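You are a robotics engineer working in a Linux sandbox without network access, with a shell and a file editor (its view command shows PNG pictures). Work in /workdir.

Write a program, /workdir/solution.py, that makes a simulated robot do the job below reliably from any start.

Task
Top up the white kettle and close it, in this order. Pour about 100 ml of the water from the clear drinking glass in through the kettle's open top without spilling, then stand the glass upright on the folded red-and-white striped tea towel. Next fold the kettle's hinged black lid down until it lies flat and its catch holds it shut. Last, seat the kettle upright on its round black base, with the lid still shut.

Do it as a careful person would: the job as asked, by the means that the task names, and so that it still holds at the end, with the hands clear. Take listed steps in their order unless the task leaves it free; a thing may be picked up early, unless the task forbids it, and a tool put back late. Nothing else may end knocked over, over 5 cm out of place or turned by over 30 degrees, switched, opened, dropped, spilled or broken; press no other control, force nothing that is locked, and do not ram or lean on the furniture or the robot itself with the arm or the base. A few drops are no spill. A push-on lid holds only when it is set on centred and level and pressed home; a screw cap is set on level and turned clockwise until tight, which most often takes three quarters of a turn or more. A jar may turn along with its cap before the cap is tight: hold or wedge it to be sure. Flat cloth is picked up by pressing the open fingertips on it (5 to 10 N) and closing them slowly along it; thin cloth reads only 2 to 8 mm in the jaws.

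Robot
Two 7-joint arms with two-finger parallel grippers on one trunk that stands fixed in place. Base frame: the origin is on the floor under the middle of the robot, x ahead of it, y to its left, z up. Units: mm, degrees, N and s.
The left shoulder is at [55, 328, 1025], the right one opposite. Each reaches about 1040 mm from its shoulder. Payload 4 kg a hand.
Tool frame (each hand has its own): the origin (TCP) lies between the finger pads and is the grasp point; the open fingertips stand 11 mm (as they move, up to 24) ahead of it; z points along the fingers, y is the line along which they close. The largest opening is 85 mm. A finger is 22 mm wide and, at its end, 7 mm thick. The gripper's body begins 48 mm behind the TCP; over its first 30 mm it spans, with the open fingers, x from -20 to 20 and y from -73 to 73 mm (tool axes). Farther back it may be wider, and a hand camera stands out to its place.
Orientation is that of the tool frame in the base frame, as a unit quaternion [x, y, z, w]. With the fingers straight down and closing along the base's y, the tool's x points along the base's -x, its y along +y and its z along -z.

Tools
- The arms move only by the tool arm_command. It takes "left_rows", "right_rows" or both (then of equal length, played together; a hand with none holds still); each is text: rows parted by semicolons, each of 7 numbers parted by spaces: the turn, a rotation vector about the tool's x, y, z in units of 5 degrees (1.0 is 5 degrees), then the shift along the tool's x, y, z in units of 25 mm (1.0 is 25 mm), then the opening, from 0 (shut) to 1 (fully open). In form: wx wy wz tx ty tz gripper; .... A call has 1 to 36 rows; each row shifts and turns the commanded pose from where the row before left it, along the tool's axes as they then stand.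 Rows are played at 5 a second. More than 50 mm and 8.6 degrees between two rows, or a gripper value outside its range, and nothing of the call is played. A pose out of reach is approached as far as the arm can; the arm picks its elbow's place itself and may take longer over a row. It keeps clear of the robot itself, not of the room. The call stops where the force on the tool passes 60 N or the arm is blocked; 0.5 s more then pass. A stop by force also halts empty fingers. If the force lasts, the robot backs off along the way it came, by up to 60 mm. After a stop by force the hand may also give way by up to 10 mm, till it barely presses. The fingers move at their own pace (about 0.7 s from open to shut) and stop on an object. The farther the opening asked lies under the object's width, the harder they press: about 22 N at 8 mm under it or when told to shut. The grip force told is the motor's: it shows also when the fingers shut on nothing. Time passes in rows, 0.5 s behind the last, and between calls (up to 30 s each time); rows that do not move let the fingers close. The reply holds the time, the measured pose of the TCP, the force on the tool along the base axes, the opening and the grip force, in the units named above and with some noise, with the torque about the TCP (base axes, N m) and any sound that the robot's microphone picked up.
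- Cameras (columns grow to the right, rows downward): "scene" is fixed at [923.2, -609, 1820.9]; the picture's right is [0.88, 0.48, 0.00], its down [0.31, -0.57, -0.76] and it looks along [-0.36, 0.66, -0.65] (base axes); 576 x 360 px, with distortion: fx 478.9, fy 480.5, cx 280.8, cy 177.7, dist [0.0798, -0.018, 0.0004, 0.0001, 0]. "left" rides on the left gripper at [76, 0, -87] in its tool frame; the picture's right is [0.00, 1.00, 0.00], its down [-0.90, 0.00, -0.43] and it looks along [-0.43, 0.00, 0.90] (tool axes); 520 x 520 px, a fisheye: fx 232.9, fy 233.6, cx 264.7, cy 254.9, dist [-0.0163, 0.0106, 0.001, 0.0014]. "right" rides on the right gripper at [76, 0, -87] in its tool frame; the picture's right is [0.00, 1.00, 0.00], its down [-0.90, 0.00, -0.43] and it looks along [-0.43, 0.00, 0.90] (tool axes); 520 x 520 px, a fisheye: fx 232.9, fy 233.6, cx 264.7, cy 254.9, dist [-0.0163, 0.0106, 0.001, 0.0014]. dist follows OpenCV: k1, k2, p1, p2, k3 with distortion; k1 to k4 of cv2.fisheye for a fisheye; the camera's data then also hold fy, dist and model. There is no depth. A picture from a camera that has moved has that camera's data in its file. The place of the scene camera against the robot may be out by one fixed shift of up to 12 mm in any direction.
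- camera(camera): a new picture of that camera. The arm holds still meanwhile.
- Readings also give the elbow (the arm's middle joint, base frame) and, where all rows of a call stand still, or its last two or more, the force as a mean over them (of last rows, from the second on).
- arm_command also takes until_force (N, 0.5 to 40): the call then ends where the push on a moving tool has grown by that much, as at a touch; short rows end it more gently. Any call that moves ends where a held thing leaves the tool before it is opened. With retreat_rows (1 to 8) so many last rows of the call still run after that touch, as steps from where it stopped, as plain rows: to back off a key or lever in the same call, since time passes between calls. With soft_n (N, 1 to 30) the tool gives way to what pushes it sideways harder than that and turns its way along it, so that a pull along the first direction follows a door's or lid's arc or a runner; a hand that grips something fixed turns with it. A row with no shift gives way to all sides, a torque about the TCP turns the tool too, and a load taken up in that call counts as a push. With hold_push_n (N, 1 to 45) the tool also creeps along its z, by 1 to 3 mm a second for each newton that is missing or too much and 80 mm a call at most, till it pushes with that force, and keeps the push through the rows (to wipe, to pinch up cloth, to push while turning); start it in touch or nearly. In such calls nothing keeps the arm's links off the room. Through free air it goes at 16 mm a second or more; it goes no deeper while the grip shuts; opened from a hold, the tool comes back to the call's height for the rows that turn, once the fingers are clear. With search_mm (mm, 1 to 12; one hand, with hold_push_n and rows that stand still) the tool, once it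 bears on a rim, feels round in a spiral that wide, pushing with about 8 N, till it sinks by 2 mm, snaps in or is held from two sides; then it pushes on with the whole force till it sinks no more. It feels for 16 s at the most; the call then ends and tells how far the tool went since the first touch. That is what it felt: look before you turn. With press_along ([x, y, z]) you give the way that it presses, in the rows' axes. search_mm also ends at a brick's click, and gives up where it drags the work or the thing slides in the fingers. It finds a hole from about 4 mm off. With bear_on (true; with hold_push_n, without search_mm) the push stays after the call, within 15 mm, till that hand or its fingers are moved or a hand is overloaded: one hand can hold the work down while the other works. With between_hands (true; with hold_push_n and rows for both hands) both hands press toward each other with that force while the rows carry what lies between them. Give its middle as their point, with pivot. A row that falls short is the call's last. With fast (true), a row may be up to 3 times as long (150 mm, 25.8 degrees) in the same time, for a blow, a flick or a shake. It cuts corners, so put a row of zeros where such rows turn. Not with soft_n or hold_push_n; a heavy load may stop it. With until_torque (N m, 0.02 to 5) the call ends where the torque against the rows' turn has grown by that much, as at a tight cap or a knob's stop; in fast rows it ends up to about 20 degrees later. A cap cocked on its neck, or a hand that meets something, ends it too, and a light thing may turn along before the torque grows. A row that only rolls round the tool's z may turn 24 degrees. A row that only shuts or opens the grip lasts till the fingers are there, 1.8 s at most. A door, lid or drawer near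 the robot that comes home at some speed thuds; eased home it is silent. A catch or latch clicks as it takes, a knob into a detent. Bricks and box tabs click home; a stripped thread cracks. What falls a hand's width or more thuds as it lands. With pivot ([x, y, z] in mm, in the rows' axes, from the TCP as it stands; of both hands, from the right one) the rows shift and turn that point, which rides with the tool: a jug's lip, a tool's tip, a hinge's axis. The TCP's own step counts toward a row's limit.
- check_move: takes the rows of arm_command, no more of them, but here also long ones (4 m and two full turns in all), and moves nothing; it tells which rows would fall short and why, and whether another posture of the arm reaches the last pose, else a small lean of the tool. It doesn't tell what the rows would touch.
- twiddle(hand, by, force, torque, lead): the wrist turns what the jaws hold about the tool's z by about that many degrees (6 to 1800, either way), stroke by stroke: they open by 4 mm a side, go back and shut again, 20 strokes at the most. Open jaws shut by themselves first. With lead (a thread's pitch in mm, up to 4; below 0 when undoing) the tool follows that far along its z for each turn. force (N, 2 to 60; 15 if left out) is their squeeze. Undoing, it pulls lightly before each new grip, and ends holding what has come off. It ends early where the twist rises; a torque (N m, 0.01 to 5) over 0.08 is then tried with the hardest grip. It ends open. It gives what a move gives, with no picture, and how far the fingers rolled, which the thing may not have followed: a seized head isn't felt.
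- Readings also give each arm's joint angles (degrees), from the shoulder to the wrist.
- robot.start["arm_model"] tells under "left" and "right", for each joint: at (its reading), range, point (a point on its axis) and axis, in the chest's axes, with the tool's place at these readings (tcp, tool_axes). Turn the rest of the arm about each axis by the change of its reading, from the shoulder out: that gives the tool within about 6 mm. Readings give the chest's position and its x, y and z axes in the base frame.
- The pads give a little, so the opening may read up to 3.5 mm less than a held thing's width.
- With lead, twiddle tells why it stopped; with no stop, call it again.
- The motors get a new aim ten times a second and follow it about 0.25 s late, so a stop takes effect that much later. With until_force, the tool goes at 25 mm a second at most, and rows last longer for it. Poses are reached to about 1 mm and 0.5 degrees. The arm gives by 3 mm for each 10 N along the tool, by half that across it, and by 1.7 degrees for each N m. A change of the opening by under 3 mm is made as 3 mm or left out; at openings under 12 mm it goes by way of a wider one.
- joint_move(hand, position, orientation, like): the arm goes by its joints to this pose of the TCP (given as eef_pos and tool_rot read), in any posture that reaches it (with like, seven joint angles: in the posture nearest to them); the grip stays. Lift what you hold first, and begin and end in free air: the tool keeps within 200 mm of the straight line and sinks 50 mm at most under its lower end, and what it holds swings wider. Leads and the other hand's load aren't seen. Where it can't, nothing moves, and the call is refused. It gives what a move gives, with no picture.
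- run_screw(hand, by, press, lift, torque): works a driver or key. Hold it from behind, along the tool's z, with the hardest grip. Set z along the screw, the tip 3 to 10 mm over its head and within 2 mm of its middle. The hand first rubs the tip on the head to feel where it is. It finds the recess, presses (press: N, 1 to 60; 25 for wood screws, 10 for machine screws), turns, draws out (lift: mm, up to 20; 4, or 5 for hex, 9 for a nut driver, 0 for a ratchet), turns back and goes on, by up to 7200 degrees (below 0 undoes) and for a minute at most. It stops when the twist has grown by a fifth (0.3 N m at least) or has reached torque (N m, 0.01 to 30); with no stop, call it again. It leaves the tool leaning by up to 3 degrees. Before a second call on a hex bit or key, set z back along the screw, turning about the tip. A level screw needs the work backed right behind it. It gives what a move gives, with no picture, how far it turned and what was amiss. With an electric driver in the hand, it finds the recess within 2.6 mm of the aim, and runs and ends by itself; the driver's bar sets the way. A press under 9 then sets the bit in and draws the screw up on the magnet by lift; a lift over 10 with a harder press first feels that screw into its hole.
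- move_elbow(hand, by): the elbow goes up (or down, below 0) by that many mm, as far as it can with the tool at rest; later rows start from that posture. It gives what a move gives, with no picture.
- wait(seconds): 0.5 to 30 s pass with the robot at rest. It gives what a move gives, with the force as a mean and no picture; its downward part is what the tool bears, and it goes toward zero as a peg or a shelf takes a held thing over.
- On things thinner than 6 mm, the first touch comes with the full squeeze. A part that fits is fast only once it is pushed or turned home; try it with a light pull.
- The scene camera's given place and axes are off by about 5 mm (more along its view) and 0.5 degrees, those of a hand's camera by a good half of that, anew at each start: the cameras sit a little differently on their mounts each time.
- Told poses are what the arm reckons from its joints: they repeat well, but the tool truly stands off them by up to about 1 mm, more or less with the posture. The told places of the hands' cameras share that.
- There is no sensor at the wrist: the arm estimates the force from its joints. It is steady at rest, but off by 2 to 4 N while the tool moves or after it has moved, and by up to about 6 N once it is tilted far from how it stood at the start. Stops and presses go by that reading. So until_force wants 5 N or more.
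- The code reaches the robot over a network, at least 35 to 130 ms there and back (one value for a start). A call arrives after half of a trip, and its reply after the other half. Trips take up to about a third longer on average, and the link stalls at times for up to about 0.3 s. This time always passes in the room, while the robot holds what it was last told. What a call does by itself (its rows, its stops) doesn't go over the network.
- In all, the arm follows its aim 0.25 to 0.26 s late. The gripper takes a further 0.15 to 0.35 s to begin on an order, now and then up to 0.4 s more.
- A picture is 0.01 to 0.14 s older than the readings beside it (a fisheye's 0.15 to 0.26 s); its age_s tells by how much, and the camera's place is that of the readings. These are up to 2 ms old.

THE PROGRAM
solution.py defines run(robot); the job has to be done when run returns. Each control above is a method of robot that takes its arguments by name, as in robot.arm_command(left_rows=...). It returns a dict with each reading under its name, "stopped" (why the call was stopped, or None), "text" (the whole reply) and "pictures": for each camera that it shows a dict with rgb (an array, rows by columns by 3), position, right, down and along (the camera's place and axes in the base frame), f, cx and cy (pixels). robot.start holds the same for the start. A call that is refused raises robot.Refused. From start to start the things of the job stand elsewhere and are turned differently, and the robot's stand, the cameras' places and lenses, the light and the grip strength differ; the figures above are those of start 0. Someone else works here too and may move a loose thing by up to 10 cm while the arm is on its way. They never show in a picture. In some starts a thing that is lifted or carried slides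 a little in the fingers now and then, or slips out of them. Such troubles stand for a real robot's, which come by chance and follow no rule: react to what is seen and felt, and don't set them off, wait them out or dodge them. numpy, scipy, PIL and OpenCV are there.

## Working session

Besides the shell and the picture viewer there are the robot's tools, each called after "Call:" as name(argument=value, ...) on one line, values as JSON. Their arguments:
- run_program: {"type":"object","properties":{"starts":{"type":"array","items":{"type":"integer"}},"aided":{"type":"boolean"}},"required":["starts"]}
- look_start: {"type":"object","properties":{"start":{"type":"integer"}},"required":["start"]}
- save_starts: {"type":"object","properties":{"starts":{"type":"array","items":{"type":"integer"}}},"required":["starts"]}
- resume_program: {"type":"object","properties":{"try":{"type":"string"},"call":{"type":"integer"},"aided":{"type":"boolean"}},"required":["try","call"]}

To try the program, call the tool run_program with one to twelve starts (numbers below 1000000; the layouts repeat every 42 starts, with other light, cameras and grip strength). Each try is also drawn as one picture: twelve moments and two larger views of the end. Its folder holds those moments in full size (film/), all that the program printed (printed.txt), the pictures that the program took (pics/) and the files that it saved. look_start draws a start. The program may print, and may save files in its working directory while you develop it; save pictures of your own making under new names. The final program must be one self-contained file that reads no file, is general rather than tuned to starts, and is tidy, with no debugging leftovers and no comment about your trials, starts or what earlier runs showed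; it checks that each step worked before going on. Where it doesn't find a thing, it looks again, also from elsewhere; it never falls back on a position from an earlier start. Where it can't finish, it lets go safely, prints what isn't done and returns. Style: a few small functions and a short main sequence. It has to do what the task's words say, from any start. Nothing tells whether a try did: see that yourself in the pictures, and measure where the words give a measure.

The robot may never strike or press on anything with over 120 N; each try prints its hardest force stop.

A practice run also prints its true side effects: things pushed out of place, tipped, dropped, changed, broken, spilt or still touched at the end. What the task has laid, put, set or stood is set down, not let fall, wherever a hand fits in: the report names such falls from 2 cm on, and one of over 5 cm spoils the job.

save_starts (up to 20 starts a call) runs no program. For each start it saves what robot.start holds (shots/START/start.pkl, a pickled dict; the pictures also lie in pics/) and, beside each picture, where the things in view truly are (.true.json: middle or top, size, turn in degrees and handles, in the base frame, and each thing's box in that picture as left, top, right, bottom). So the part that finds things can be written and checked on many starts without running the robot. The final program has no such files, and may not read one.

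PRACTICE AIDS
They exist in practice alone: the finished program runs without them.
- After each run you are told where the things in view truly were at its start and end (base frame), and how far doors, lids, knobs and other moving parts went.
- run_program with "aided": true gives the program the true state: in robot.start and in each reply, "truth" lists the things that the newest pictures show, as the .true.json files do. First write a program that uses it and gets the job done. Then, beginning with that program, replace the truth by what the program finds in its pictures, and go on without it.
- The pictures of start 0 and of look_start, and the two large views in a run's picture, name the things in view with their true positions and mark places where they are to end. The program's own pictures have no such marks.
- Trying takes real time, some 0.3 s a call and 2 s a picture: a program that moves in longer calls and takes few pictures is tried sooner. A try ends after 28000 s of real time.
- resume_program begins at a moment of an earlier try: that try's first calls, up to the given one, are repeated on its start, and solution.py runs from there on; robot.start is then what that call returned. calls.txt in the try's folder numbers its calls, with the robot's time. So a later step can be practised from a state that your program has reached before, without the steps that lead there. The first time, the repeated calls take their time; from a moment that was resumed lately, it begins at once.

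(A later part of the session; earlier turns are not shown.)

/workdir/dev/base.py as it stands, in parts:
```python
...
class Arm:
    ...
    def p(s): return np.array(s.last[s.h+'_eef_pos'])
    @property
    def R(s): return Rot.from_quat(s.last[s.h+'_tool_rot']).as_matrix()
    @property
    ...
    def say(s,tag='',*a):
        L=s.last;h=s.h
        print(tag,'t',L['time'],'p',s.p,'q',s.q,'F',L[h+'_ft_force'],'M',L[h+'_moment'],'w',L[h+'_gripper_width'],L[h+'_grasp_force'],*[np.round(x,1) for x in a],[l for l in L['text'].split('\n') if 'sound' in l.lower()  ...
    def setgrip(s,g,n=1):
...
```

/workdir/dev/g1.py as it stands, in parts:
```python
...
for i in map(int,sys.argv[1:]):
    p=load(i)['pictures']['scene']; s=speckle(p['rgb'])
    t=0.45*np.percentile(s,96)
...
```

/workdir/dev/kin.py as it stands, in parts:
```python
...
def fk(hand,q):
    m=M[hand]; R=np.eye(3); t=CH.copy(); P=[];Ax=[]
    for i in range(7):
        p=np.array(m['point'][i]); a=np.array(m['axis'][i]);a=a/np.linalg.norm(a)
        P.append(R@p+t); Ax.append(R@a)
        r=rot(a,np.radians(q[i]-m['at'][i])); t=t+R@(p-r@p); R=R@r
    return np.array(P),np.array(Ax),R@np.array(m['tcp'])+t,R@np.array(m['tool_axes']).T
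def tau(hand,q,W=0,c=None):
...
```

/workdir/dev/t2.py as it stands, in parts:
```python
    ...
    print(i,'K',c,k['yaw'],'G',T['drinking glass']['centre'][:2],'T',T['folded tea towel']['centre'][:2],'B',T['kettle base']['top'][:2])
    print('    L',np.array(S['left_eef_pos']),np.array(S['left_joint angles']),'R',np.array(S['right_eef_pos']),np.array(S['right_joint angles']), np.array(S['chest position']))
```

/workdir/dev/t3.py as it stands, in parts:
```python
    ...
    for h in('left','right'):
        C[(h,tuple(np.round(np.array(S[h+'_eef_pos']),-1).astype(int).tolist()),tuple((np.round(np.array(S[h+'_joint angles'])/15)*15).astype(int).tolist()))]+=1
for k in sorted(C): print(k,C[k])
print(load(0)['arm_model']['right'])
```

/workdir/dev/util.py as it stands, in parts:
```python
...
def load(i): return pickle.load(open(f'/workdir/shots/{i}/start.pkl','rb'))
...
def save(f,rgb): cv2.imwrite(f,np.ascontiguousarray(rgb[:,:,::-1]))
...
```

View /workdir/dev/v.png

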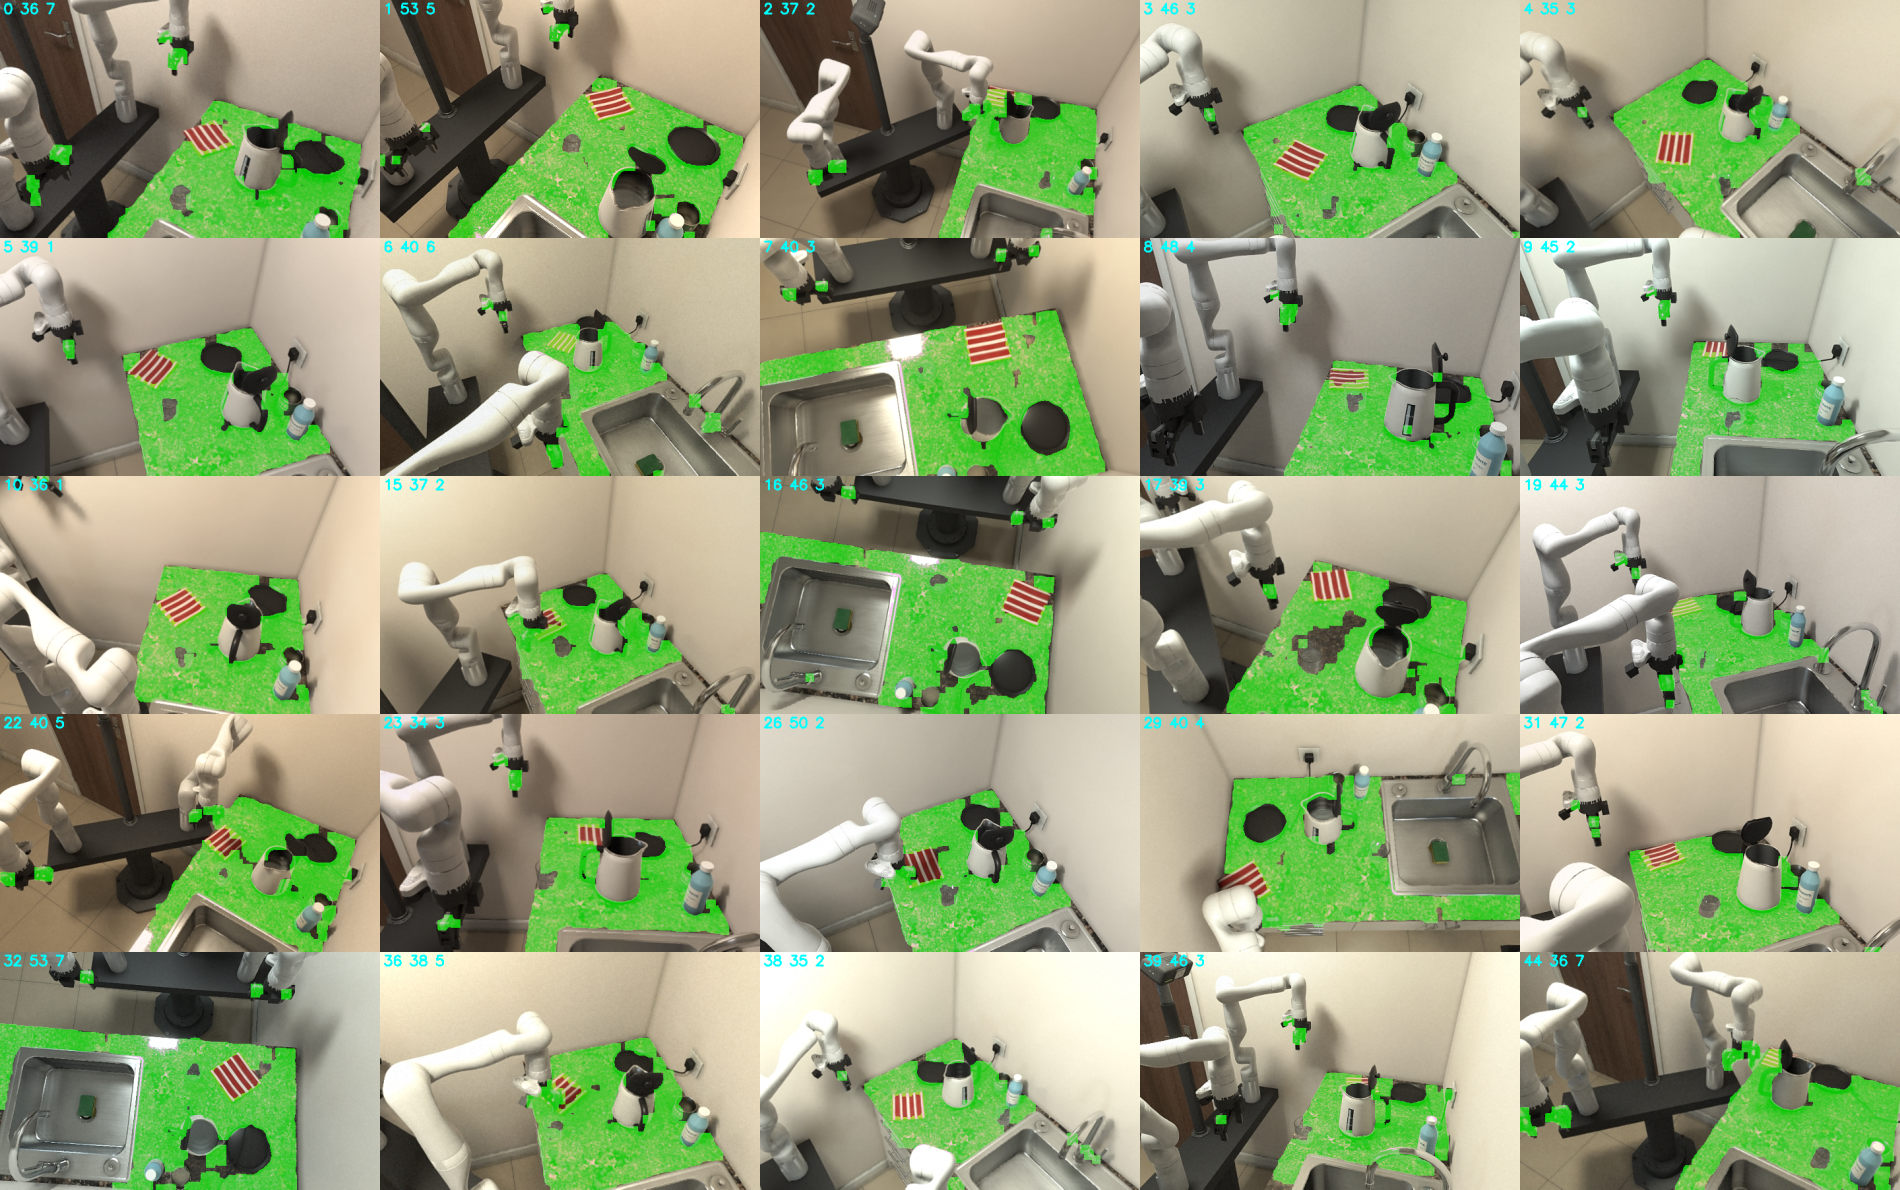

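```bash
cd /workdir/dev; cat > p1.py <<'E'
"""Top up the kettle from the glass, stand the glass on the towel, shut the lid, seat the kettle.

Units are mm and degrees. A pose is a 4 x 4 matrix in the base frame. A thing's own frame has its
origin under the middle of its foot and z up; the kettle's x points to its handle.
"""
import itertools

import cv2
import numpy as np
from scipy.optimize import least_squares
from scipy.spatial import ConvexHull, cKDTree
from scipy.spatial.transform import Rotation

UP = np.array([0.0, 0.0, 1.0])
WORKTOP = 910.0
OPEN = 85.0
UPPER_ARM, FOREARM, HAND = 420.0, 314.0, 310.0


class Unfinished(Exception):
    """A step could not be done."""


# ---------------------------------------------------------------- geometry

def heading(yaw):
    return np.array([np.cos(np.radians(yaw)), np.sin(np.radians(yaw)), 0.0])


def bearing(vector):
    return np.degrees(np.arctan2(vector[1], vector[0]))


def unit(vectors):
    return vectors / np.linalg.norm(vectors, axis=-1, keepdims=True)


def pose(point=(0, 0, 0), turn=(0, 0, 0)):
    """The pose at a point, turned by a rotation vector."""
    result = np.eye(4)
    result[:3, :3], result[:3, 3] = cv2.Rodrigues(np.radians(np.array(turn, float)))[0], point
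    return result


def turn_of(transform):
    return np.degrees(Rotation.from_matrix(transform[:3, :3]).as_rotvec())


def tool(point, yaw, pitch, roll=0):
    """A tool pose that points along yaw, pitched down, with the camera on top before the roll."""
    return pose(point, yaw * UP) @ pose(turn=(0, 90 + pitch, 0)) @ pose(turn=(180 + roll) * UP)


def turned(transform, turn, about):
    return pose(about, turn) @ pose(-about) @ transform


def placed(transform, points):
    """Points of a frame in the outer frame; a stack of poses gives a stack of point sets."""
    return points @ transform[..., :3, :3].swapaxes(-1, -2) + transform[..., None, :3, 3]


def blend(poses, mm, degrees):
    """The straight way through the poses, in steps no longer than given."""
    steps = [poses[0]]
    for a, b in zip(poses, poses[1:]):
        shift, turn = b[:3, 3] - a[:3, 3], turn_of(b @ np.linalg.inv(a))
        count = int(np.ceil(max(np.linalg.norm(shift) / mm, np.linalg.norm(turn) / degrees, 1e-3)))
        for part in np.arange(1, count + 1) / count:
            steps.append(pose(part * shift) @ turned(a, part * turn, a[:3, 3]))
    return np.array(steps)


def line(corners, step=10):
    corners = np.array(corners, float)
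    return np.vstack([np.linspace(a, b, 1 + int(np.linalg.norm(b - a) / step), endpoint=False)
                      for a, b in zip(corners, corners[1:])] + [corners[-1]])


def ring(radius, height, count):
    angles = np.linspace(0, 2 * np.pi, count, endpoint=False)
    return np.column_stack([radius * np.cos(angles), radius * np.sin(angles), np.full(count, height)])


def lathe(*profile, step=10):
    """Points on a round surface with the given (radius, height) profile."""
    return np.vstack([ring(r, z, 1 + int(2 * np.pi * r / step)) for r, z in line(profile, step)])


def grid(*axes):
    return np.stack(np.meshgrid(*axes, indexing="ij"), -1).astype(float)


# ---------------------------------------------------------------- the arm

class Arm:
    def __init__(self, robot, hand):
        self.robot, self.hand, self.reply = robot, hand, robot.start
        self.model = robot.start["arm_model"][hand]
        self.chest = np.array(robot.start["chest position"])
        self.shoulder = self.chain(self.joints)[1][1]
        self.opening = OPEN
        self.camera_error = np.zeros(6)

    def read(self, name):
        return np.array(self.reply[f"{self.hand}_{name}"])

    @property
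    def joints(self):
        return self.read("joint angles")

    @property
    def pose(self):
        return pose(self.read("eef_pos"), np.degrees(Rotation.from_quat(self.read("tool_rot")).as_rotvec()))

    def chain(self, joints):
        """The tool's pose and a point of each joint at the given joint angles."""
        motion, points = pose(self.chest), []
        for angle, at, point, axis in zip(joints, *(self.model[key] for key in ("at", "point", "axis"))):
            points.append((motion @ [*point, 1])[:3])
            motion = motion @ turned(np.eye(4), (angle - at) * unit(np.array(axis)), np.array(point))
        rest = pose(self.model["tcp"])
        rest[:3, :3] = np.transpose(self.model["tool_axes"])
        return motion @ rest, np.array(points)

    def elbow_for(self, wrists, lean):
        """Where the elbow stands when it leans that far to the right of straight up."""
        span = np.linalg.norm(wrists - self.shoulder, axis=-1, keepdims=True)
        out = (wrists - self.shoulder) / span
        right = unit(np.cross(out, UP))
        along = np.minimum((UPPER_ARM ** 2 - FOREARM ** 2 + span ** 2) / (2 * span), UPPER_ARM)
        side = np.cos(np.radians(lean)) * np.cross(right, out) + np.sin(np.radians(lean)) * right
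        return self.shoulder + along * out + np.sqrt(UPPER_ARM ** 2 - along ** 2) * side

    def posture(self, goal, lean):
        """Joint angles near the middles of their ranges for a tool pose and a lean of the elbow."""
        elbow = self.elbow_for(goal[:3, 3] - HAND * goal[:3, 2], lean)
        middle = np.array([0, 40, 0, 90, 0, 0, 0.0])

        def misfit(joints):
            reached, points = self.chain(joints)
            error = np.linalg.inv(goal) @ reached
            return np.r_[error[:3, 3], 5 * turn_of(error), 0.1 * (points[3] - elbow), 0.03 * (joints - middle)]

        return least_squares(misfit, middle, bounds=np.transpose(self.model["range"]), x_scale=30).x

    def take_posture(self, goal, lean):
        """Go by the joints, in steps short enough to keep the tool near the straight way."""
        start, end = self.joints, self.posture(goal, lean)
        for joints in np.linspace(start, end, 2 + int(np.abs(end - start).max() / 45))[1:]:
            step = self.chain(joints)[0]
            self.reply = self.robot.joint_move(
                hand=self.hand, position=step[:3, 3].tolist(), like=joints.tolist(),
                orientation=Rotation.from_matrix(step[:3, :3]).as_quat().tolist())

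    def rows(self, steps):
        moves = np.linalg.inv(steps[:-1]) @ steps[1:]
        rows = [np.r_[turn_of(move) / 5, move[:3, 3] / 25, self.opening / OPEN] for move in moves]
        return {f"{self.hand}_rows": ";".join(" ".join(f"{value:.4f}" for value in row) for row in rows)}

    def can_follow(self, poses):
        steps = blend([self.pose, *poses], 1000, 180)
        return "fall short" not in self.robot.check_move(**self.rows(steps))["text"]

    def follow(self, poses, mm=40, degrees=7, **options):
        """Move through the poses. Gives the reason if the arm stopped early."""
        steps = blend([self.pose, *poses], mm, degrees)[1:]
        for first in range(0, len(steps), 35):
            part = np.array([self.pose, *steps[first:first + 35]])
            self.reply = self.robot.arm_command(**self.rows(part), **options)
            if self.reply["stopped"] or "out of reach" in self.reply["text"]:
                return self.reply["stopped"] or "out of reach"
        return None

    def go(self, poses, mm=40, degrees=7):
        stop = self.follow(poses, mm, degrees)
        if stop:
            raise Unfinished(f"the arm stopped: {stop}")

    def grip(self, opening):
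        """Set the opening and give the width that the fingers reached."""
        self.opening = opening
        self.follow([self.pose])
        return self.read("gripper_width")

    def look(self):
        return Picture(self.robot.camera(camera=self.hand)["pictures"][self.hand], self.camera_error)

E
cat > p2a.py <<'E'

# ---------------------------------------------------------------- pictures

class Picture:
    def __init__(self, data, error=np.zeros(6)):
        self.data = data
        self.told = pose(data["position"])
        self.told[:3, :3] = np.column_stack([data["right"], data["down"], data["along"]])
        self.camera = self.told @ pose(error[:3], error[3:])
        self.rgb = data["rgb"].astype(np.float32)
        self.light = np.log(cv2.GaussianBlur(self.rgb.mean(2), (0, 0), 0.7) + 25)

    def project(self, points):
        x, y, z = np.moveaxis((points - self.camera[:3, 3]) @ self.camera[:3, :3], -1, 0)
        k, off_axis = self.data["dist"], np.hypot(x, y) + 1e-9
        if self.data["model"] == "fisheye":
            angle = np.arctan2(off_axis, z)
            radius = angle * np.polyval([*k[::-1], 1], angle ** 2)
        else:
            slope = np.minimum(off_axis / np.maximum(z, 1e-6), 1.5)
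            radius = slope * np.polyval([k[4], k[1], k[0], 1], slope ** 2)
        return np.stack([self.data["cx"] + self.data["f"] * radius * x / off_axis,
                         self.data["cy"] + self.data["fy"] * radius * y / off_axis], -1)

    def sample(self, image, points):
        """The image's values where rows of points appear; zero outside it."""
        return cv2.remap(image, self.project(points).astype(np.float32), None, cv2.INTER_LINEAR)

    def speckle(self):
        """How strongly each place is speckled like the granite, which reads about 1."""
        xx, yy, xy = (cv2.Sobel(self.light, -1, *order) for order in ((2, 0), (0, 2), (1, 1)))
        spots = cv2.medianBlur(np.clip(400 * np.sqrt(np.abs(xx * yy - xy * xy)), 0, 255).astype(np.uint8), 11)
        return spots.astype(np.float32) / np.percentile(spots, 96)


def largest_patch(mask, least):
    mask = cv2.morphologyEx(mask.astype(np.uint8), cv2.MORPH_OPEN, np.ones((least, least), np.uint8))
    _, labels, stats, _ = cv2.connectedComponentsWithStats(mask)
    if len(stats) < 2:
        raise Unfinished("the worktop is not in view")
    return labels == 1 + np.argmax(stats[1:, cv2.CC_STAT_AREA])


def worktop_middle(picture):
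    plane = grid(np.arange(0, 1300, 5), np.arange(-1200, 1200, 5), [WORKTOP])[:, :, 0]
    return plane[largest_patch(picture.sample(picture.speckle(), plane) > 0.45, 11)].mean(0)


def overview(arm, middle):
    """Three tool poses high over the worktop that look at it from different sides."""
    yaw, distance = bearing(middle - arm.shoulder), np.hypot(*(middle - arm.shoulder)[:2])
    point = middle - 150 * heading(yaw) + 400 * UP
    pitch = np.interp(distance, [550, 770], [68, 45])
    return [tool(point + 80 * side * heading(yaw + 90), yaw + 10 * side, pitch, -40 * side) for side in (0, -1, 1)]

E
cat > t4.py <<'E'
exec(open('p1.py').read()); exec(open('p2a.py').read())
from util import load,truth
import time
np.set_printoptions(precision=0,suppress=True,linewidth=200)
class R: pass
for i in [0,2,15,22,10,17,52,59,29,7,16,32,19]:
    r=R(); r.start=load(i); m=worktop_middle(Picture(r.start['pictures']['scene']))
    a=Arm(r,'left' if m[1]>-150 else 'right'); V=overview(a,m); t=time.time(); q=a.posture(V[0],35); t=time.time()-t
    path=np.array([a.chain(x)[0][:3,3] for x in np.linspace(a.joints,q,6)])
    print(i,a.hand,m,q,'%.2f'%t,a.chain(q)[0][:3,3]-V[0][:3,3],*path)
E
python t4.py
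```

```text
0 left [722. 134. 910.] [ 71.  17.  85.  62. -32.  80.  20.] 0.06 [ 0. -0.  0.] [ 374.  335. 1129.] [ 392.  332. 1222.] [ 430.  349. 1267.] [ 498.  342. 1268.] [ 561.  283. 1265.] [ 578.  176. 1310.]
2 left [515. 573. 910.] [-125.  -14.  -65.   63.  -24.  101.   21.] 0.05 [-0. -0. -0.] [ 374.  335. 1129.] [ 389.  367. 1165.] [ 398.  400. 1201.] [ 400.  435. 1237.] [ 394.  469. 1274.] [ 383.  502. 1310.]
15 left [500. 589. 910.] [-124.  -14.  -62.   64.  -23.  102.   21.] 0.05 [-0. -0. -0.] [ 373.  336. 1130.] [ 388.  370. 1165.] [ 394.  406. 1201.] [ 394.  443. 1237.] [ 386.  479. 1274.] [ 371.  513. 1310.]
22 left [587. 535. 910.] [ 55.  14. 107.  62. -25.  99.  20.] 0.06 [0. 0. 0.] [ 374.  336. 1129.] [ 397.  348. 1074.] [ 424.  372. 1064.] [ 453.  404. 1106.] [ 468.  440. 1195.] [ 447.  482. 1310.]
10 right [ 638. -413.  910.] [-68.  16. -89.  59.  27.  95. -18.] 0.05 [ 0. -0.  0.] [ 164. -656. 1129.] [ 249. -645. 1154.] [ 333. -610. 1184.] [ 406. -552. 1220.] [ 460. -476. 1262.] [ 490. -392. 1310.]
17 right [ 505. -405.  910.] [ 54. -18.  33.  72.  21. 102. -21.] 0.04 [-0. -0. -0.] [ 374. -334. 1129.] [ 388. -325. 1139.] [ 389. -316. 1181.] [ 376. -317. 1239.] [ 358. -338. 1290.] [ 357. -380. 1310.]
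52 right [ 456. -502.  910.] [ 36. -20.  28.  73.  21. 103. -22.] 0.04 [ 0. -0. -0.] [ 373. -335. 1129.] [ 389. -322. 1113.] [ 393. -324. 1144.] [ 380. -337. 1208.] [ 349. -373. 1275.] [ 318. -443. 1310.]
59 right [ 576. -395.  910.] [ 83. -16.  61.  65.  24. 101. -19.] 0.06 [-0. -0. -0.] [ 499. -335. 1129.] [ 476. -322. 1186.] [ 453. -320. 1237.] [ 433. -331. 1276.] [ 423. -352. 1301.] [ 427. -378. 1310.]
29 left [823. 170. 910.] [ 49.  22.  67.  58. -36.  69.  20.] 0.08 [ 0. -0. -0.] [ 499.  335. 1130.] [ 544.  315. 1153.] [ 585.  291. 1182.] [ 622.  264. 1219.] [ 652.  234. 1262.] [ 676.  202. 1310.]
7 left [768. 229. 910.] [ 58.  18.  80.  62. -34.  76.  20.] 0.07 [ 0. -0.  0.] [ 374.  335. 1129.] [ 398.  344. 1218.] [ 442.  371. 1264.] [ 512.  379. 1266.] [ 584.  341. 1264.] [ 620.  250. 1310.]
16 left [713. 113. 910.] [ 73.  17.  85.  62. -32.  81.  19.] 0.06 [ 0. -0.  0.] [ 374.  336. 1130.] [ 392.  331. 1221.] [ 431.  344. 1266.] [ 498.  333. 1266.] [ 559.  270. 1264.] [ 570.  159. 1310.]
32 left [728. 175. 910.] [ 68.  17.  85.  62. -32.  81.  19.] 0.07 [ 0. -0.  0.] [ 373.  336. 1129.] [ 397.  338. 1211.] [ 439.  355. 1250.] [ 504.  350. 1253.] [ 563.  301. 1257.] [ 582.  208. 1310.]
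19 left [740. 151. 910.] [ 67.  18.  83.  62. -33.  78.  20.] 0.07 [ 0. -0.  0.] [ 374.  336. 1129.] [ 394.  336. 1221.] [ 435.  354. 1267.] [ 505.  350. 1268.] [ 572.  295. 1265.] [ 595.  189. 1310.]
```

```bash
cd /workdir/dev; cat > s1.py <<'E'
def run(robot):
    np.set_printoptions(precision=0,suppress=True,linewidth=200)
    middle=worktop_middle(Picture(robot.start['pictures']['scene']))
    arm=min((Arm(robot,h) for h in('left','right')),key=lambda a:np.linalg.norm(a.shoulder-middle))
    views=overview(arm,middle)
    inward=-40*heading(bearing(arm.pose[:3,3]-arm.shoulder))
    arm.go([pose(150*UP+inward)@arm.pose])
    arm.take_posture(views[0],0)
    import pickle; L=[]
    for v in views:
        arm.go([v]); r=robot.camera(camera=arm.hand); L.append((r['pictures'][arm.hand],r['truth'])); print(arm.reply['time'],arm.joints)
    pickle.dump(L,open('log.pkl','wb'))
E
cat p1.py p2a.py s1.py > ../solution.py
```

```text
(no output)
```

Call:
run_program(starts=[2,22,10,17,29,8], aided=true)

```text
start 2: the program ran to its end; ended at 20 s after 11 calls; force stops 0; side effects: none; picture: runs/015_start2/film.png
truly, at the start (base frame, mm): drinking glass middle [715.0, 531.0, 956.0], turned -93.0 degrees; kettle middle [395.0, 530.0, 1008.0], turned -100.0 degrees; folded tea towel middle [156.0, 651.0, 918.0], turned -43.0 degrees; kettle lid middle [392.0, 509.0, 1166.0], turned to 81.8 degrees (shut 0.0, open 82.0); kettle base top [343.0, 811.0, 927.0], turned -138.0 degrees; kettle switch middle [296.0, 524.0, 932.0], turned to 0.0 degrees (shut 0.0, open 14.0); top kitchen unit drawer middle [408.0, 618.0, 787.0], slid to 0.0 (shut 0.0, open 475.0)
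truly, at the end (base frame, mm): drinking glass middle [715.0, 531.0, 956.0], turned -93.0 degrees; kettle middle [395.0, 530.0, 1008.0], turned -100.0 degrees; folded tea towel middle [156.0, 651.0, 918.0], turned -43.0 degrees; kettle lid middle [392.0, 509.0, 1166.0], turned to 81.8 degrees (shut 0.0, open 82.0); kettle base top [343.0, 811.0, 927.0], turned -138.0 degrees; kettle switch middle [296.0, 524.0, 932.0], turned to 0.0 degrees (shut 0.0, open 14.0)
truly, parts that move: kettle lid turns from 0 (shut) to 82 (open) degrees: 81.8 at the start, 81.8 to 81.8 on the way, 81.8 at the end; kettle switch turns from 0 (shut) to 14 (open) degrees: 0 at the start, 0 to 0 on the way, 0 at the end; top kitchen unit drawer slides from 0 (shut) to 475 (open) mm: 0 at the start, 0 to 0 on the way, 0 at the end
14.5 [-28.  -3.   0.  64.   0.  97.   0.]
16.8 [-20.  -2.  -4.  64.   1.  96.  38.]
20.4 [-34.  -2.   7.  64.  -1.  97. -37.]

start 22: the program ran to its end; ended at 20 s after 11 calls; force stops 0; side effects: none; picture: runs/015_start22/film.png
truly, at the start (base frame, mm): drinking glass middle [535.0, 380.0, 956.0], turned -1.0 degrees; kettle middle [577.0, 609.0, 1008.0], turned 105.0 degrees; folded tea towel middle [339.0, 456.0, 918.0], turned 28.0 degrees; kettle lid middle [571.0, 630.0, 1166.0], turned to 81.8 degrees (shut 0.0, open 82.0); kettle base top [480.0, 868.0, 927.0], turned 34.0 degrees; top kitchen unit drawer middle [408.0, 618.0, 787.0], slid to 0.0 (shut 0.0, open 475.0)
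truly, at the end (base frame, mm): drinking glass middle [535.0, 380.0, 956.0], turned -1.0 degrees; kettle middle [577.0, 609.0, 1008.0], turned 105.0 degrees; folded tea towel middle [339.0, 456.0, 918.0], turned 28.0 degrees; kettle lid middle [571.0, 630.0, 1166.0], turned to 81.8 degrees (shut 0.0, open 82.0); kettle base top [480.0, 868.0, 927.0], turned 34.0 degrees; washing-up liquid cap middle [797.0, 629.0, 1091.0], turned -45.0 degrees; kettle base cord middle [550.0, 827.0, 975.0]
truly, parts that move: kettle lid turns from 0 (shut) to 82 (open) degrees: 81.8 at the start, 81.8 to 81.8 on the way, 81.8 at the end; top kitchen unit drawer slides from 0 (shut) to 475 (open) mm: 0 at the start, 0 to 0 on the way, 0 at the end
14.5 [-22.   2.   0.  60.  -0.  94.   1.]
16.7 [-16.   3.  -6.  59.   1.  94.  39.]
20.3 [-27.   3.   7.  60.  -2.  94. -38.]

start 10: the program ran to its end; ended at 16 s after 10 calls; force stops 0; side effects: none; picture: runs/015_start10/film.png
truly, at the start (base frame, mm): drinking glass middle [453.0, -473.0, 956.0], turned 138.0 degrees; kettle middle [638.0, -555.0, 1008.0], turned -147.0 degrees; folded tea towel middle [593.0, -257.0, 918.0], turned 89.0 degrees; kettle lid middle [620.0, -567.0, 1166.0], turned to 81.8 degrees (shut 0.0, open 82.0); kettle base top [903.0, -444.0, 927.0], turned -46.0 degrees; tap spout middle [366.0, -978.0, 1182.0], turned to 0.0 degrees (shut 0.0, open 60.0); sponge middle [255.0, -863.0, 756.0]
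truly, at the end (base frame, mm): drinking glass middle [453.0, -473.0, 956.0], turned 138.0 degrees; kettle middle [638.0, -555.0, 1008.0], turned -147.0 degrees; folded tea towel middle [593.0, -257.0, 918.0], turned 89.0 degrees; kettle lid middle [620.0, -567.0, 1166.0], turned to 81.8 degrees (shut 0.0, open 82.0); kettle base top [903.0, -444.0, 927.0], turned -46.0 degrees; kettle switch middle [566.0, -487.0, 932.0], turned to 0.0 degrees (shut 0.0, open 14.0)
truly, parts that move: kettle lid turns from 0 (shut) to 82 (open) degrees: 81.8 at the start, 81.8 to 81.8 on the way, 81.8 at the end; tap spout turns from 0 (shut) to 60 (open) degrees: 0 at the start, 0 to 0 on the way, 0 at the end; kettle switch turns from 0 (shut) to 14 (open) degrees: 0 at the start, 0 to 0 on the way, 0 at the end
10.1 [-3.  2.  6. 61. -1. 91.  0.]
12.1 [ -8.   3.  13.  60.  -2.  91. -38.]
15.5 [ 2.  4.  0. 59.  0. 91. 40.]

start 17: the program ran to its end; ended at 20 s after 11 calls; force stops 0; side effects: none; picture: runs/015_start17/film.png
truly, at the start (base frame, mm): drinking glass middle [445.0, -489.0, 956.0], turned -53.0 degrees; kettle middle [649.0, -579.0, 1008.0], turned 51.0 degrees; folded tea towel middle [640.0, -199.0, 918.0], turned -17.0 degrees; kettle lid middle [662.0, -562.0, 1166.0], turned to 81.8 degrees (shut 0.0, open 82.0); kettle base top [856.0, -394.0, 927.0], turned 33.0 degrees; door lever middle [8.0, 660.0, 1021.0], turned to -0.0 degrees (shut 0.0, open 40.0); top kitchen unit drawer middle [618.0, -408.0, 787.0], slid to 0.0 (shut 0.0, open 475.0)
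truly, at the end (base frame, mm): drinking glass middle [445.0, -489.0, 956.0], turned -53.0 degrees; kettle middle [649.0, -579.0, 1008.0], turned 51.0 degrees; folded tea towel middle [640.0, -199.0, 918.0], turned -17.0 degrees; kettle lid middle [662.0, -562.0, 1166.0], turned to 81.8 degrees (shut 0.0, open 82.0); kettle base top [856.0, -394.0, 927.0], turned 33.0 degrees; door lever middle [8.0, 660.0, 1021.0], turned to -0.0 degrees (shut 0.0, open 40.0)
truly, parts that move: kettle lid turns from 0 (shut) to 82 (open) degrees: 81.8 at the start, 81.8 to 81.8 on the way, 81.8 at the end; door lever turns from 0 (shut) to 40 (open) degrees: -0 at the start, -0 to -0 on the way, -0 at the end; top kitchen unit drawer slides from 0 (shut) to 475 (open) mm: 0 at the start, 0 to 0 on the way, 0 at the end
14.2 [-11. -12.  -0.  71.  -0.  98.   1.]
16.4 [-22. -10.   4.  70.  -2.  98. -34.]
20.2 [  2. -10.  -4.  70.   1.  99.  35.]

start 29: the program crashed; ended at 3 s after 1 calls; force stops 0; side effects: none; picture: runs/015_start29/film.png
truly, at the start (base frame, mm): drinking glass middle [777.0, -70.0, 956.0], turned -91.0 degrees; kettle middle [893.0, 109.0, 1008.0], turned -102.0 degrees; folded tea towel middle [662.0, 445.0, 918.0], turned 31.0 degrees; kettle lid middle [889.0, 88.0, 1166.0], turned to 81.8 degrees (shut 0.0, open 82.0); kettle base top [921.0, 383.0, 927.0], turned 86.0 degrees; kettle switch middle [794.0, 106.0, 932.0], turned to 0.0 degrees (shut 0.0, open 14.0); top kitchen unit drawer middle [775.0, 249.0, 787.0], slid to 0.0 (shut 0.0, open 475.0)
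truly, at the end (base frame, mm): drinking glass middle [777.0, -70.0, 956.0], turned -91.0 degrees; kettle middle [893.0, 109.0, 1008.0], turned -102.0 degrees; folded tea towel middle [662.0, 445.0, 918.0], turned 31.0 degrees; kettle lid middle [889.0, 88.0, 1166.0], turned to 81.8 degrees (shut 0.0, open 82.0); kettle base top [921.0, 383.0, 927.0], turned 86.0 degrees
truly, parts that move: kettle lid turns from 0 (shut) to 82 (open) degrees: 81.8 at the start, 81.8 to 81.8 on the way, 81.8 at the end; kettle switch turns from 0 (shut) to 14 (open) degrees: 0 at the start, 0 to 0 on the way, 0 at the end; top kitchen unit drawer slides from 0 (shut) to 475 (open) mm: 0 at the start, 0 to 0 on the way, 0 at the end
Traceback (most recent call last):
  File "solution.py", line 250, in run
    arm.go([pose(150*UP+inward)@arm.pose])
    ~~~~~~^^^^^^^^^^^^^^^^^^^^^^^^^^^^^^^^
  File "solution.py", line 178, in go
    raise Unfinished(f"the arm stopped: {stop}")
<run_path>.Unfinished: the arm stopped: out of reach

start 8: the program ran to its end; ended at 20 s after 11 calls; force stops 0; side effects: none; picture: runs/015_start8/film.png
truly, at the start (base frame, mm): drinking glass middle [676.0, 146.0, 956.0], turned -49.0 degrees; kettle middle [893.0, 94.0, 1008.0], turned 7.0 degrees; folded tea towel middle [625.0, 324.0, 918.0], turned 100.0 degrees; kettle lid middle [915.0, 97.0, 1166.0], turned to 81.8 degrees (shut 0.0, open 82.0); kettle base top [1003.0, 325.0, 927.0], turned -87.0 degrees
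truly, at the end (base frame, mm): drinking glass middle [676.0, 146.0, 956.0], turned -49.0 degrees; kettle middle [893.0, 94.0, 1008.0], turned 7.0 degrees; folded tea towel middle [625.0, 324.0, 918.0], turned 100.0 degrees; kettle lid middle [915.0, 97.0, 1166.0], turned to 81.8 degrees (shut 0.0, open 82.0); kettle base top [1003.0, 325.0, 927.0], turned -87.0 degrees
truly, parts that move: kettle lid turns from 0 (shut) to 82 (open) degrees: 81.8 at the start, 81.8 to 81.8 on the way, 81.8 at the end
14.4 [18. 11.  5. 60. -2. 67.  1.]
16.4 [18. 12. -4. 58. -1. 67. 42.]
19.8 [ 16.  12.  13.  59.  -2.  67. -41.]
```

```bash
cd /workdir/dev; cat > t5.py <<'E'
from util import *
import glob
ims=[]
for s in (2,22,17,8):
    L=pickle.load(open(f'/workdir/runs/015_start{s}/log.pkl','rb'))
    ims+=[cv2.resize(p['rgb'],None,fx=.62,fy=.62,interpolation=cv2.INTER_AREA) for p,t in L]
save('v.png',grid(ims,6))
E
python t5.py
```

```text
(no output)
```

View /workdir/dev/v.png

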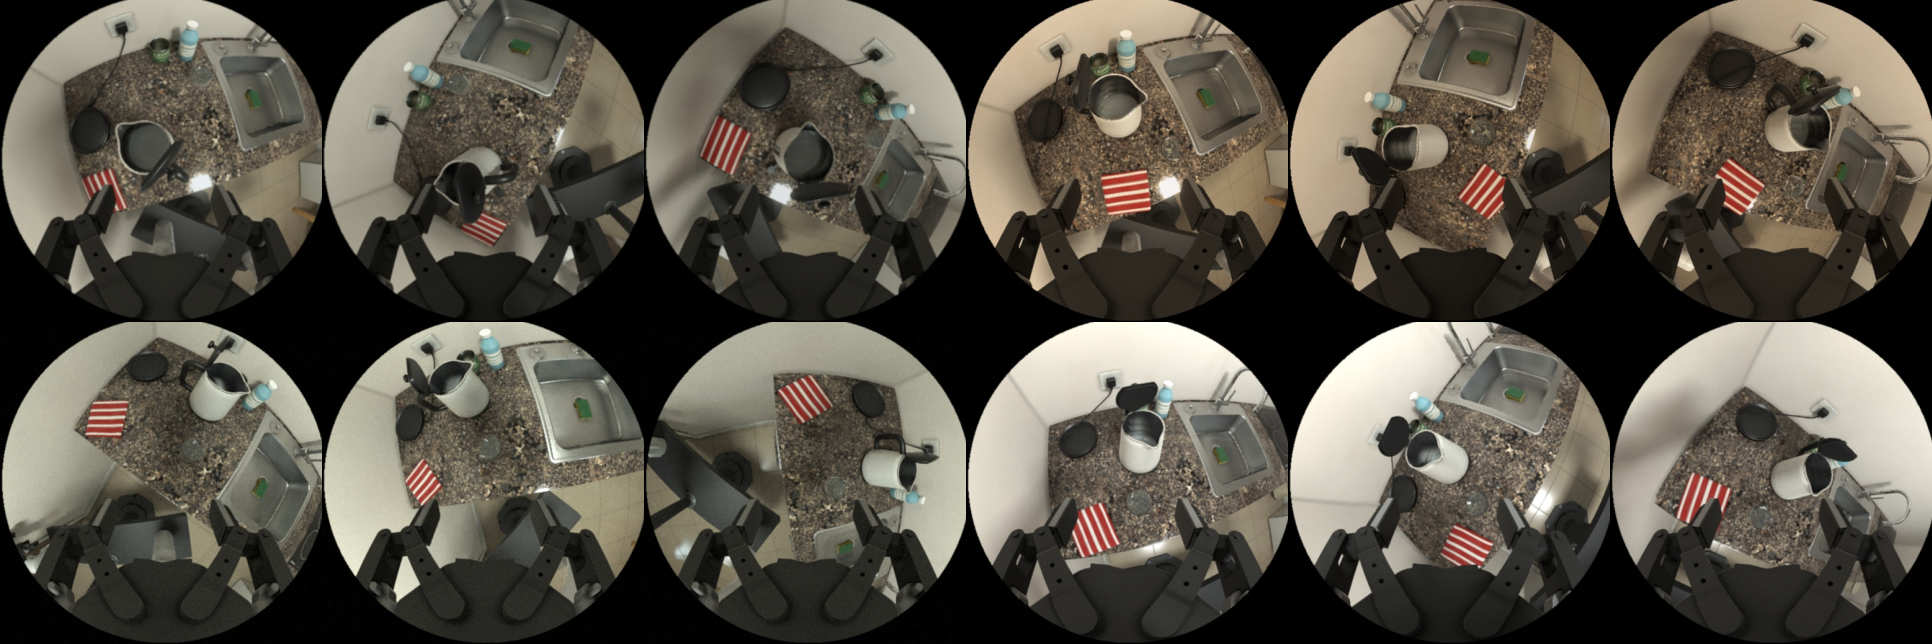

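```bash
cd /workdir/dev; cat > p2b.py <<'E'

def grain(picture, plane):
    """The fine pattern that the picture shows on the worktop's plane, with unit contrast."""
    flat = picture.sample(picture.light, plane)
    fine = cv2.GaussianBlur(flat, (0, 0), 1) - cv2.GaussianBlur(flat, (0, 0), 3)
    return np.clip(fine / np.sqrt(cv2.GaussianBlur(fine ** 2, (0, 0), 3) + 1e-4), -2, 2)


def matches(first, second, plane):
    """Places on the plane where the two pictures show the same patch of granite."""
    a, b = grain(first, plane), grain(second, plane)
    pairs = []
    for row, column in itertools.product(range(20, len(a) - 20, 14), repeat=2):
        fit = cv2.matchTemplate(b[row - 20:row + 21, column - 20:column + 21],
                                a[row - 10:row + 11, column - 10:column + 11], cv2.TM_CCOEFF_NORMED)
        fine = cv2.resize(fit, None, fx=9, fy=9, interpolation=cv2.INTER_CUBIC)
        if fit.max() > 0.7 and np.mean(fit > 0.5 * fit.max()) < 0.05:
            shift = (np.array(np.unravel_index(fine.argmax(), fine.shape)) - 94) / 9
            pairs.append([plane[row, column], plane[row, column] + (plane[1, 1] - plane[0, 0]) * [*shift, 0]])
    return np.reshape(pairs, (-1, 2, 3))


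def camera_error(pictures, plane):
    """How the hand camera sits off its told place: the error with which its views of the granite agree."""
    found = [(views, matches(*views, plane)) for views in itertools.combinations(pictures, 2)]

    def on_worktop(picture, points, error):
        camera = picture.told @ pose(error[:3], error[3:])
        rays = placed(camera @ np.linalg.inv(picture.told), points) - camera[:3, 3]
        return (camera[:3, 3] + rays * (WORKTOP - camera[2, 3]) / rays[:, 2:])[:, :2]

    def misfit(error):
        gaps = [on_worktop(a, pairs[:, 0], error) - on_worktop(b, pairs[:, 1], error) for (a, b), pairs in found]
        return np.r_[np.vstack(gaps).ravel(), error / [3, 3, 3, 0.3, 0.3, 0.3]]

    result=least_squares(misfit, np.zeros(6), loss="cauchy", f_scale=0.7)
    print('calib',[len(p) for _,p in found],np.round(result.x,2),'res %.2f from %.2f'%(np.median(np.abs(result.fun)),np.median(np.abs(misfit(np.zeros(6))))))
    return result.x


def bare_worktop(pictures, plane):
    """The points of the plane at which two pictures agree on the granite's pattern."""
    grains = [grain(picture, plane) * (picture.sample(picture.speckle(), plane) > 0.3) for picture in pictures]
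    agreement = np.max([cv2.blur(a * b, (15, 15)) for a, b in itertools.combinations(grains, 2)], 0)
    return agreement

E
cat > t6.py <<'E'
for f in('p1','p2a','p2b'): exec(open(f+'.py').read())
from util import load,truth,save,grid as mont
import time,pickle
np.set_printoptions(precision=2,suppress=True,linewidth=200)
ims=[]
for s in (2,22,10,17,8):
    L=pickle.load(open(f'/workdir/runs/015_start{s}/log.pkl','rb'))
    m=worktop_middle(Picture(load(s)['pictures']['scene']))
    ax=np.arange(-560,560,2.5); plane=m+grid(ax,ax,[0])[:,:,0]
    t=time.time(); e=camera_error([Picture(p) for p,_ in L],plane); print(time.time()-t)
    P=[Picture(p,e) for p,_ in L]
    a=bare_worktop(P,plane)
    im=P[0].sample(P[0].rgb,plane).astype(np.uint8)
    mk=largest_patch(a>0.35,5)
    pts=np.argwhere(mk)[:,::-1].astype(np.int32)
    cv2.polylines(im,[cv2.convexHull(pts)],True,(0,255,0),1)
    ims+=[im[::-1,::-1],np.repeat(np.clip(a*255,0,255).astype(np.uint8)[::-1,::-1,None],3,2)]
save('v.png',mont(ims,4))
E
python t6.py
```

```text
calib [162, 126, 99] [ 1.81 -2.69 -9.45 -0.42  0.08  0.04] res 0.40 from 1.39
0.8920526504516602
calib [139, 137, 133] [ 2.49 -0.11 10.97 -0.65 -0.27  0.34] res 0.40 from 4.72
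0.8600301742553711
calib [127, 134, 110] [ -0.48  -3.19 -11.62  -0.17   0.36  -0.53] res 0.53 from 1.39
0.8779420852661133
calib [136, 137, 135] [  9.23   1.8  -23.52  -0.35  -0.75   1.8 ] res 0.43 from 2.22
0.8892157077789307
calib [122, 126, 118] [ 4.35 -2.6  10.47 -0.98  0.23  0.25] res 0.61 from 6.39
0.8735969066619873
```

View /workdir/dev/v.png

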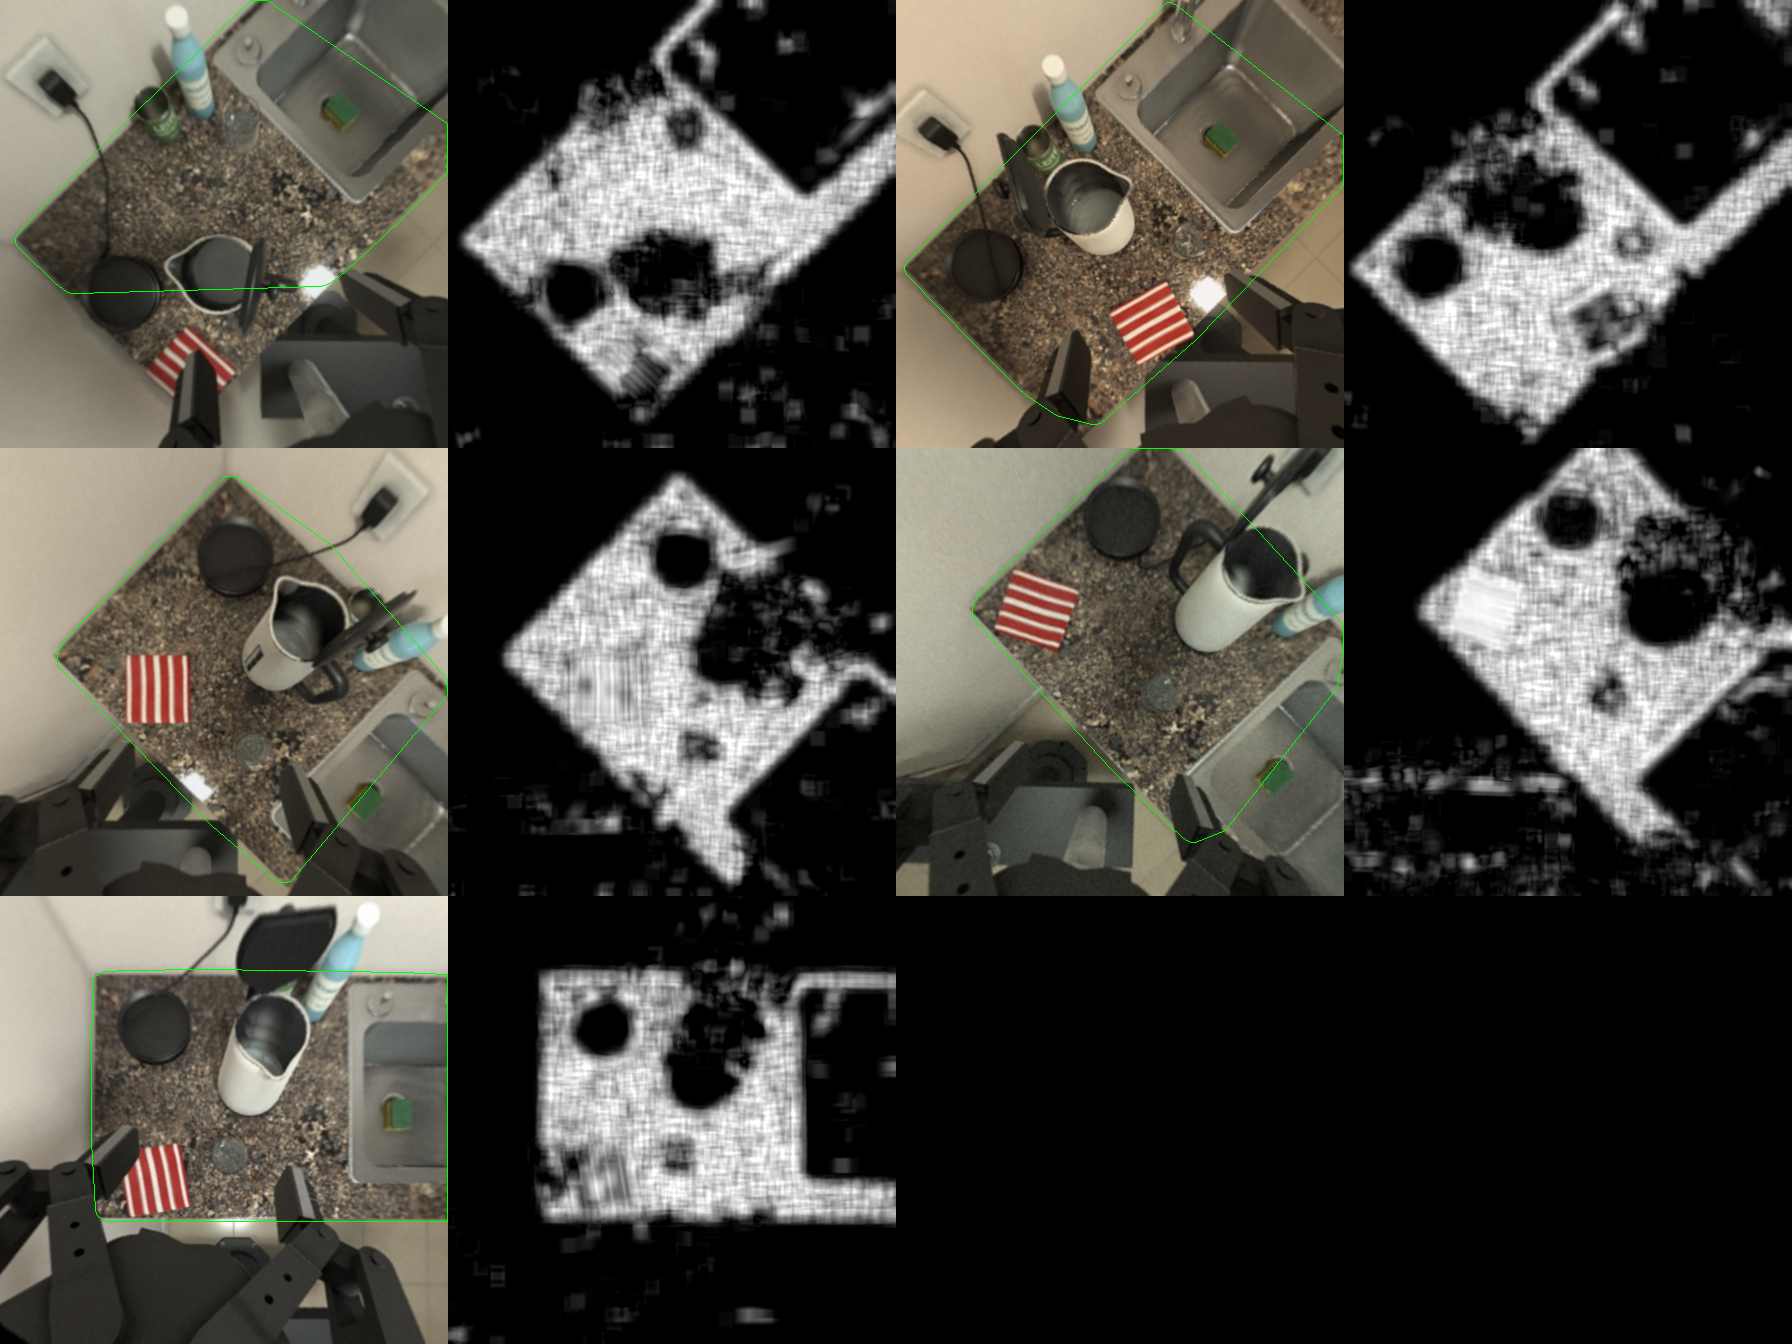

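```bash
cd /workdir/dev; cat > s1.py <<'E'
def run(robot):
    np.set_printoptions(precision=0,suppress=True,linewidth=200)
    middle=worktop_middle(Picture(robot.start['pictures']['scene']))
    arm=min((Arm(robot,h) for h in('left','right')),key=lambda a:np.linalg.norm(a.shoulder-middle))
    views=overview(arm,middle)
    raised=arm.pose
    raised[:3,3]=arm.shoulder+300*heading(bearing(raised[:3,3]-arm.shoulder))+255*UP
    arm.go([raised])
    arm.take_posture(views[0],0)
    import pickle; L=[]
    low=tool(middle-200*heading(bearing(middle-arm.shoulder))+360*UP,bearing(middle-arm.shoulder)+25,20)
    for v in views+[low]:
        arm.go([v]); r=robot.camera(camera=arm.hand); L.append((r['pictures'][arm.hand],r['truth']))
        robot.wait(seconds=1); r=robot.camera(camera=arm.hand); L.append((r['pictures'][arm.hand],r['truth']))
    pickle.dump(L,open('log.pkl','wb'))
E
cat p1.py p2a.py s1.py > ../solution.py
```

```text
(no output)
```

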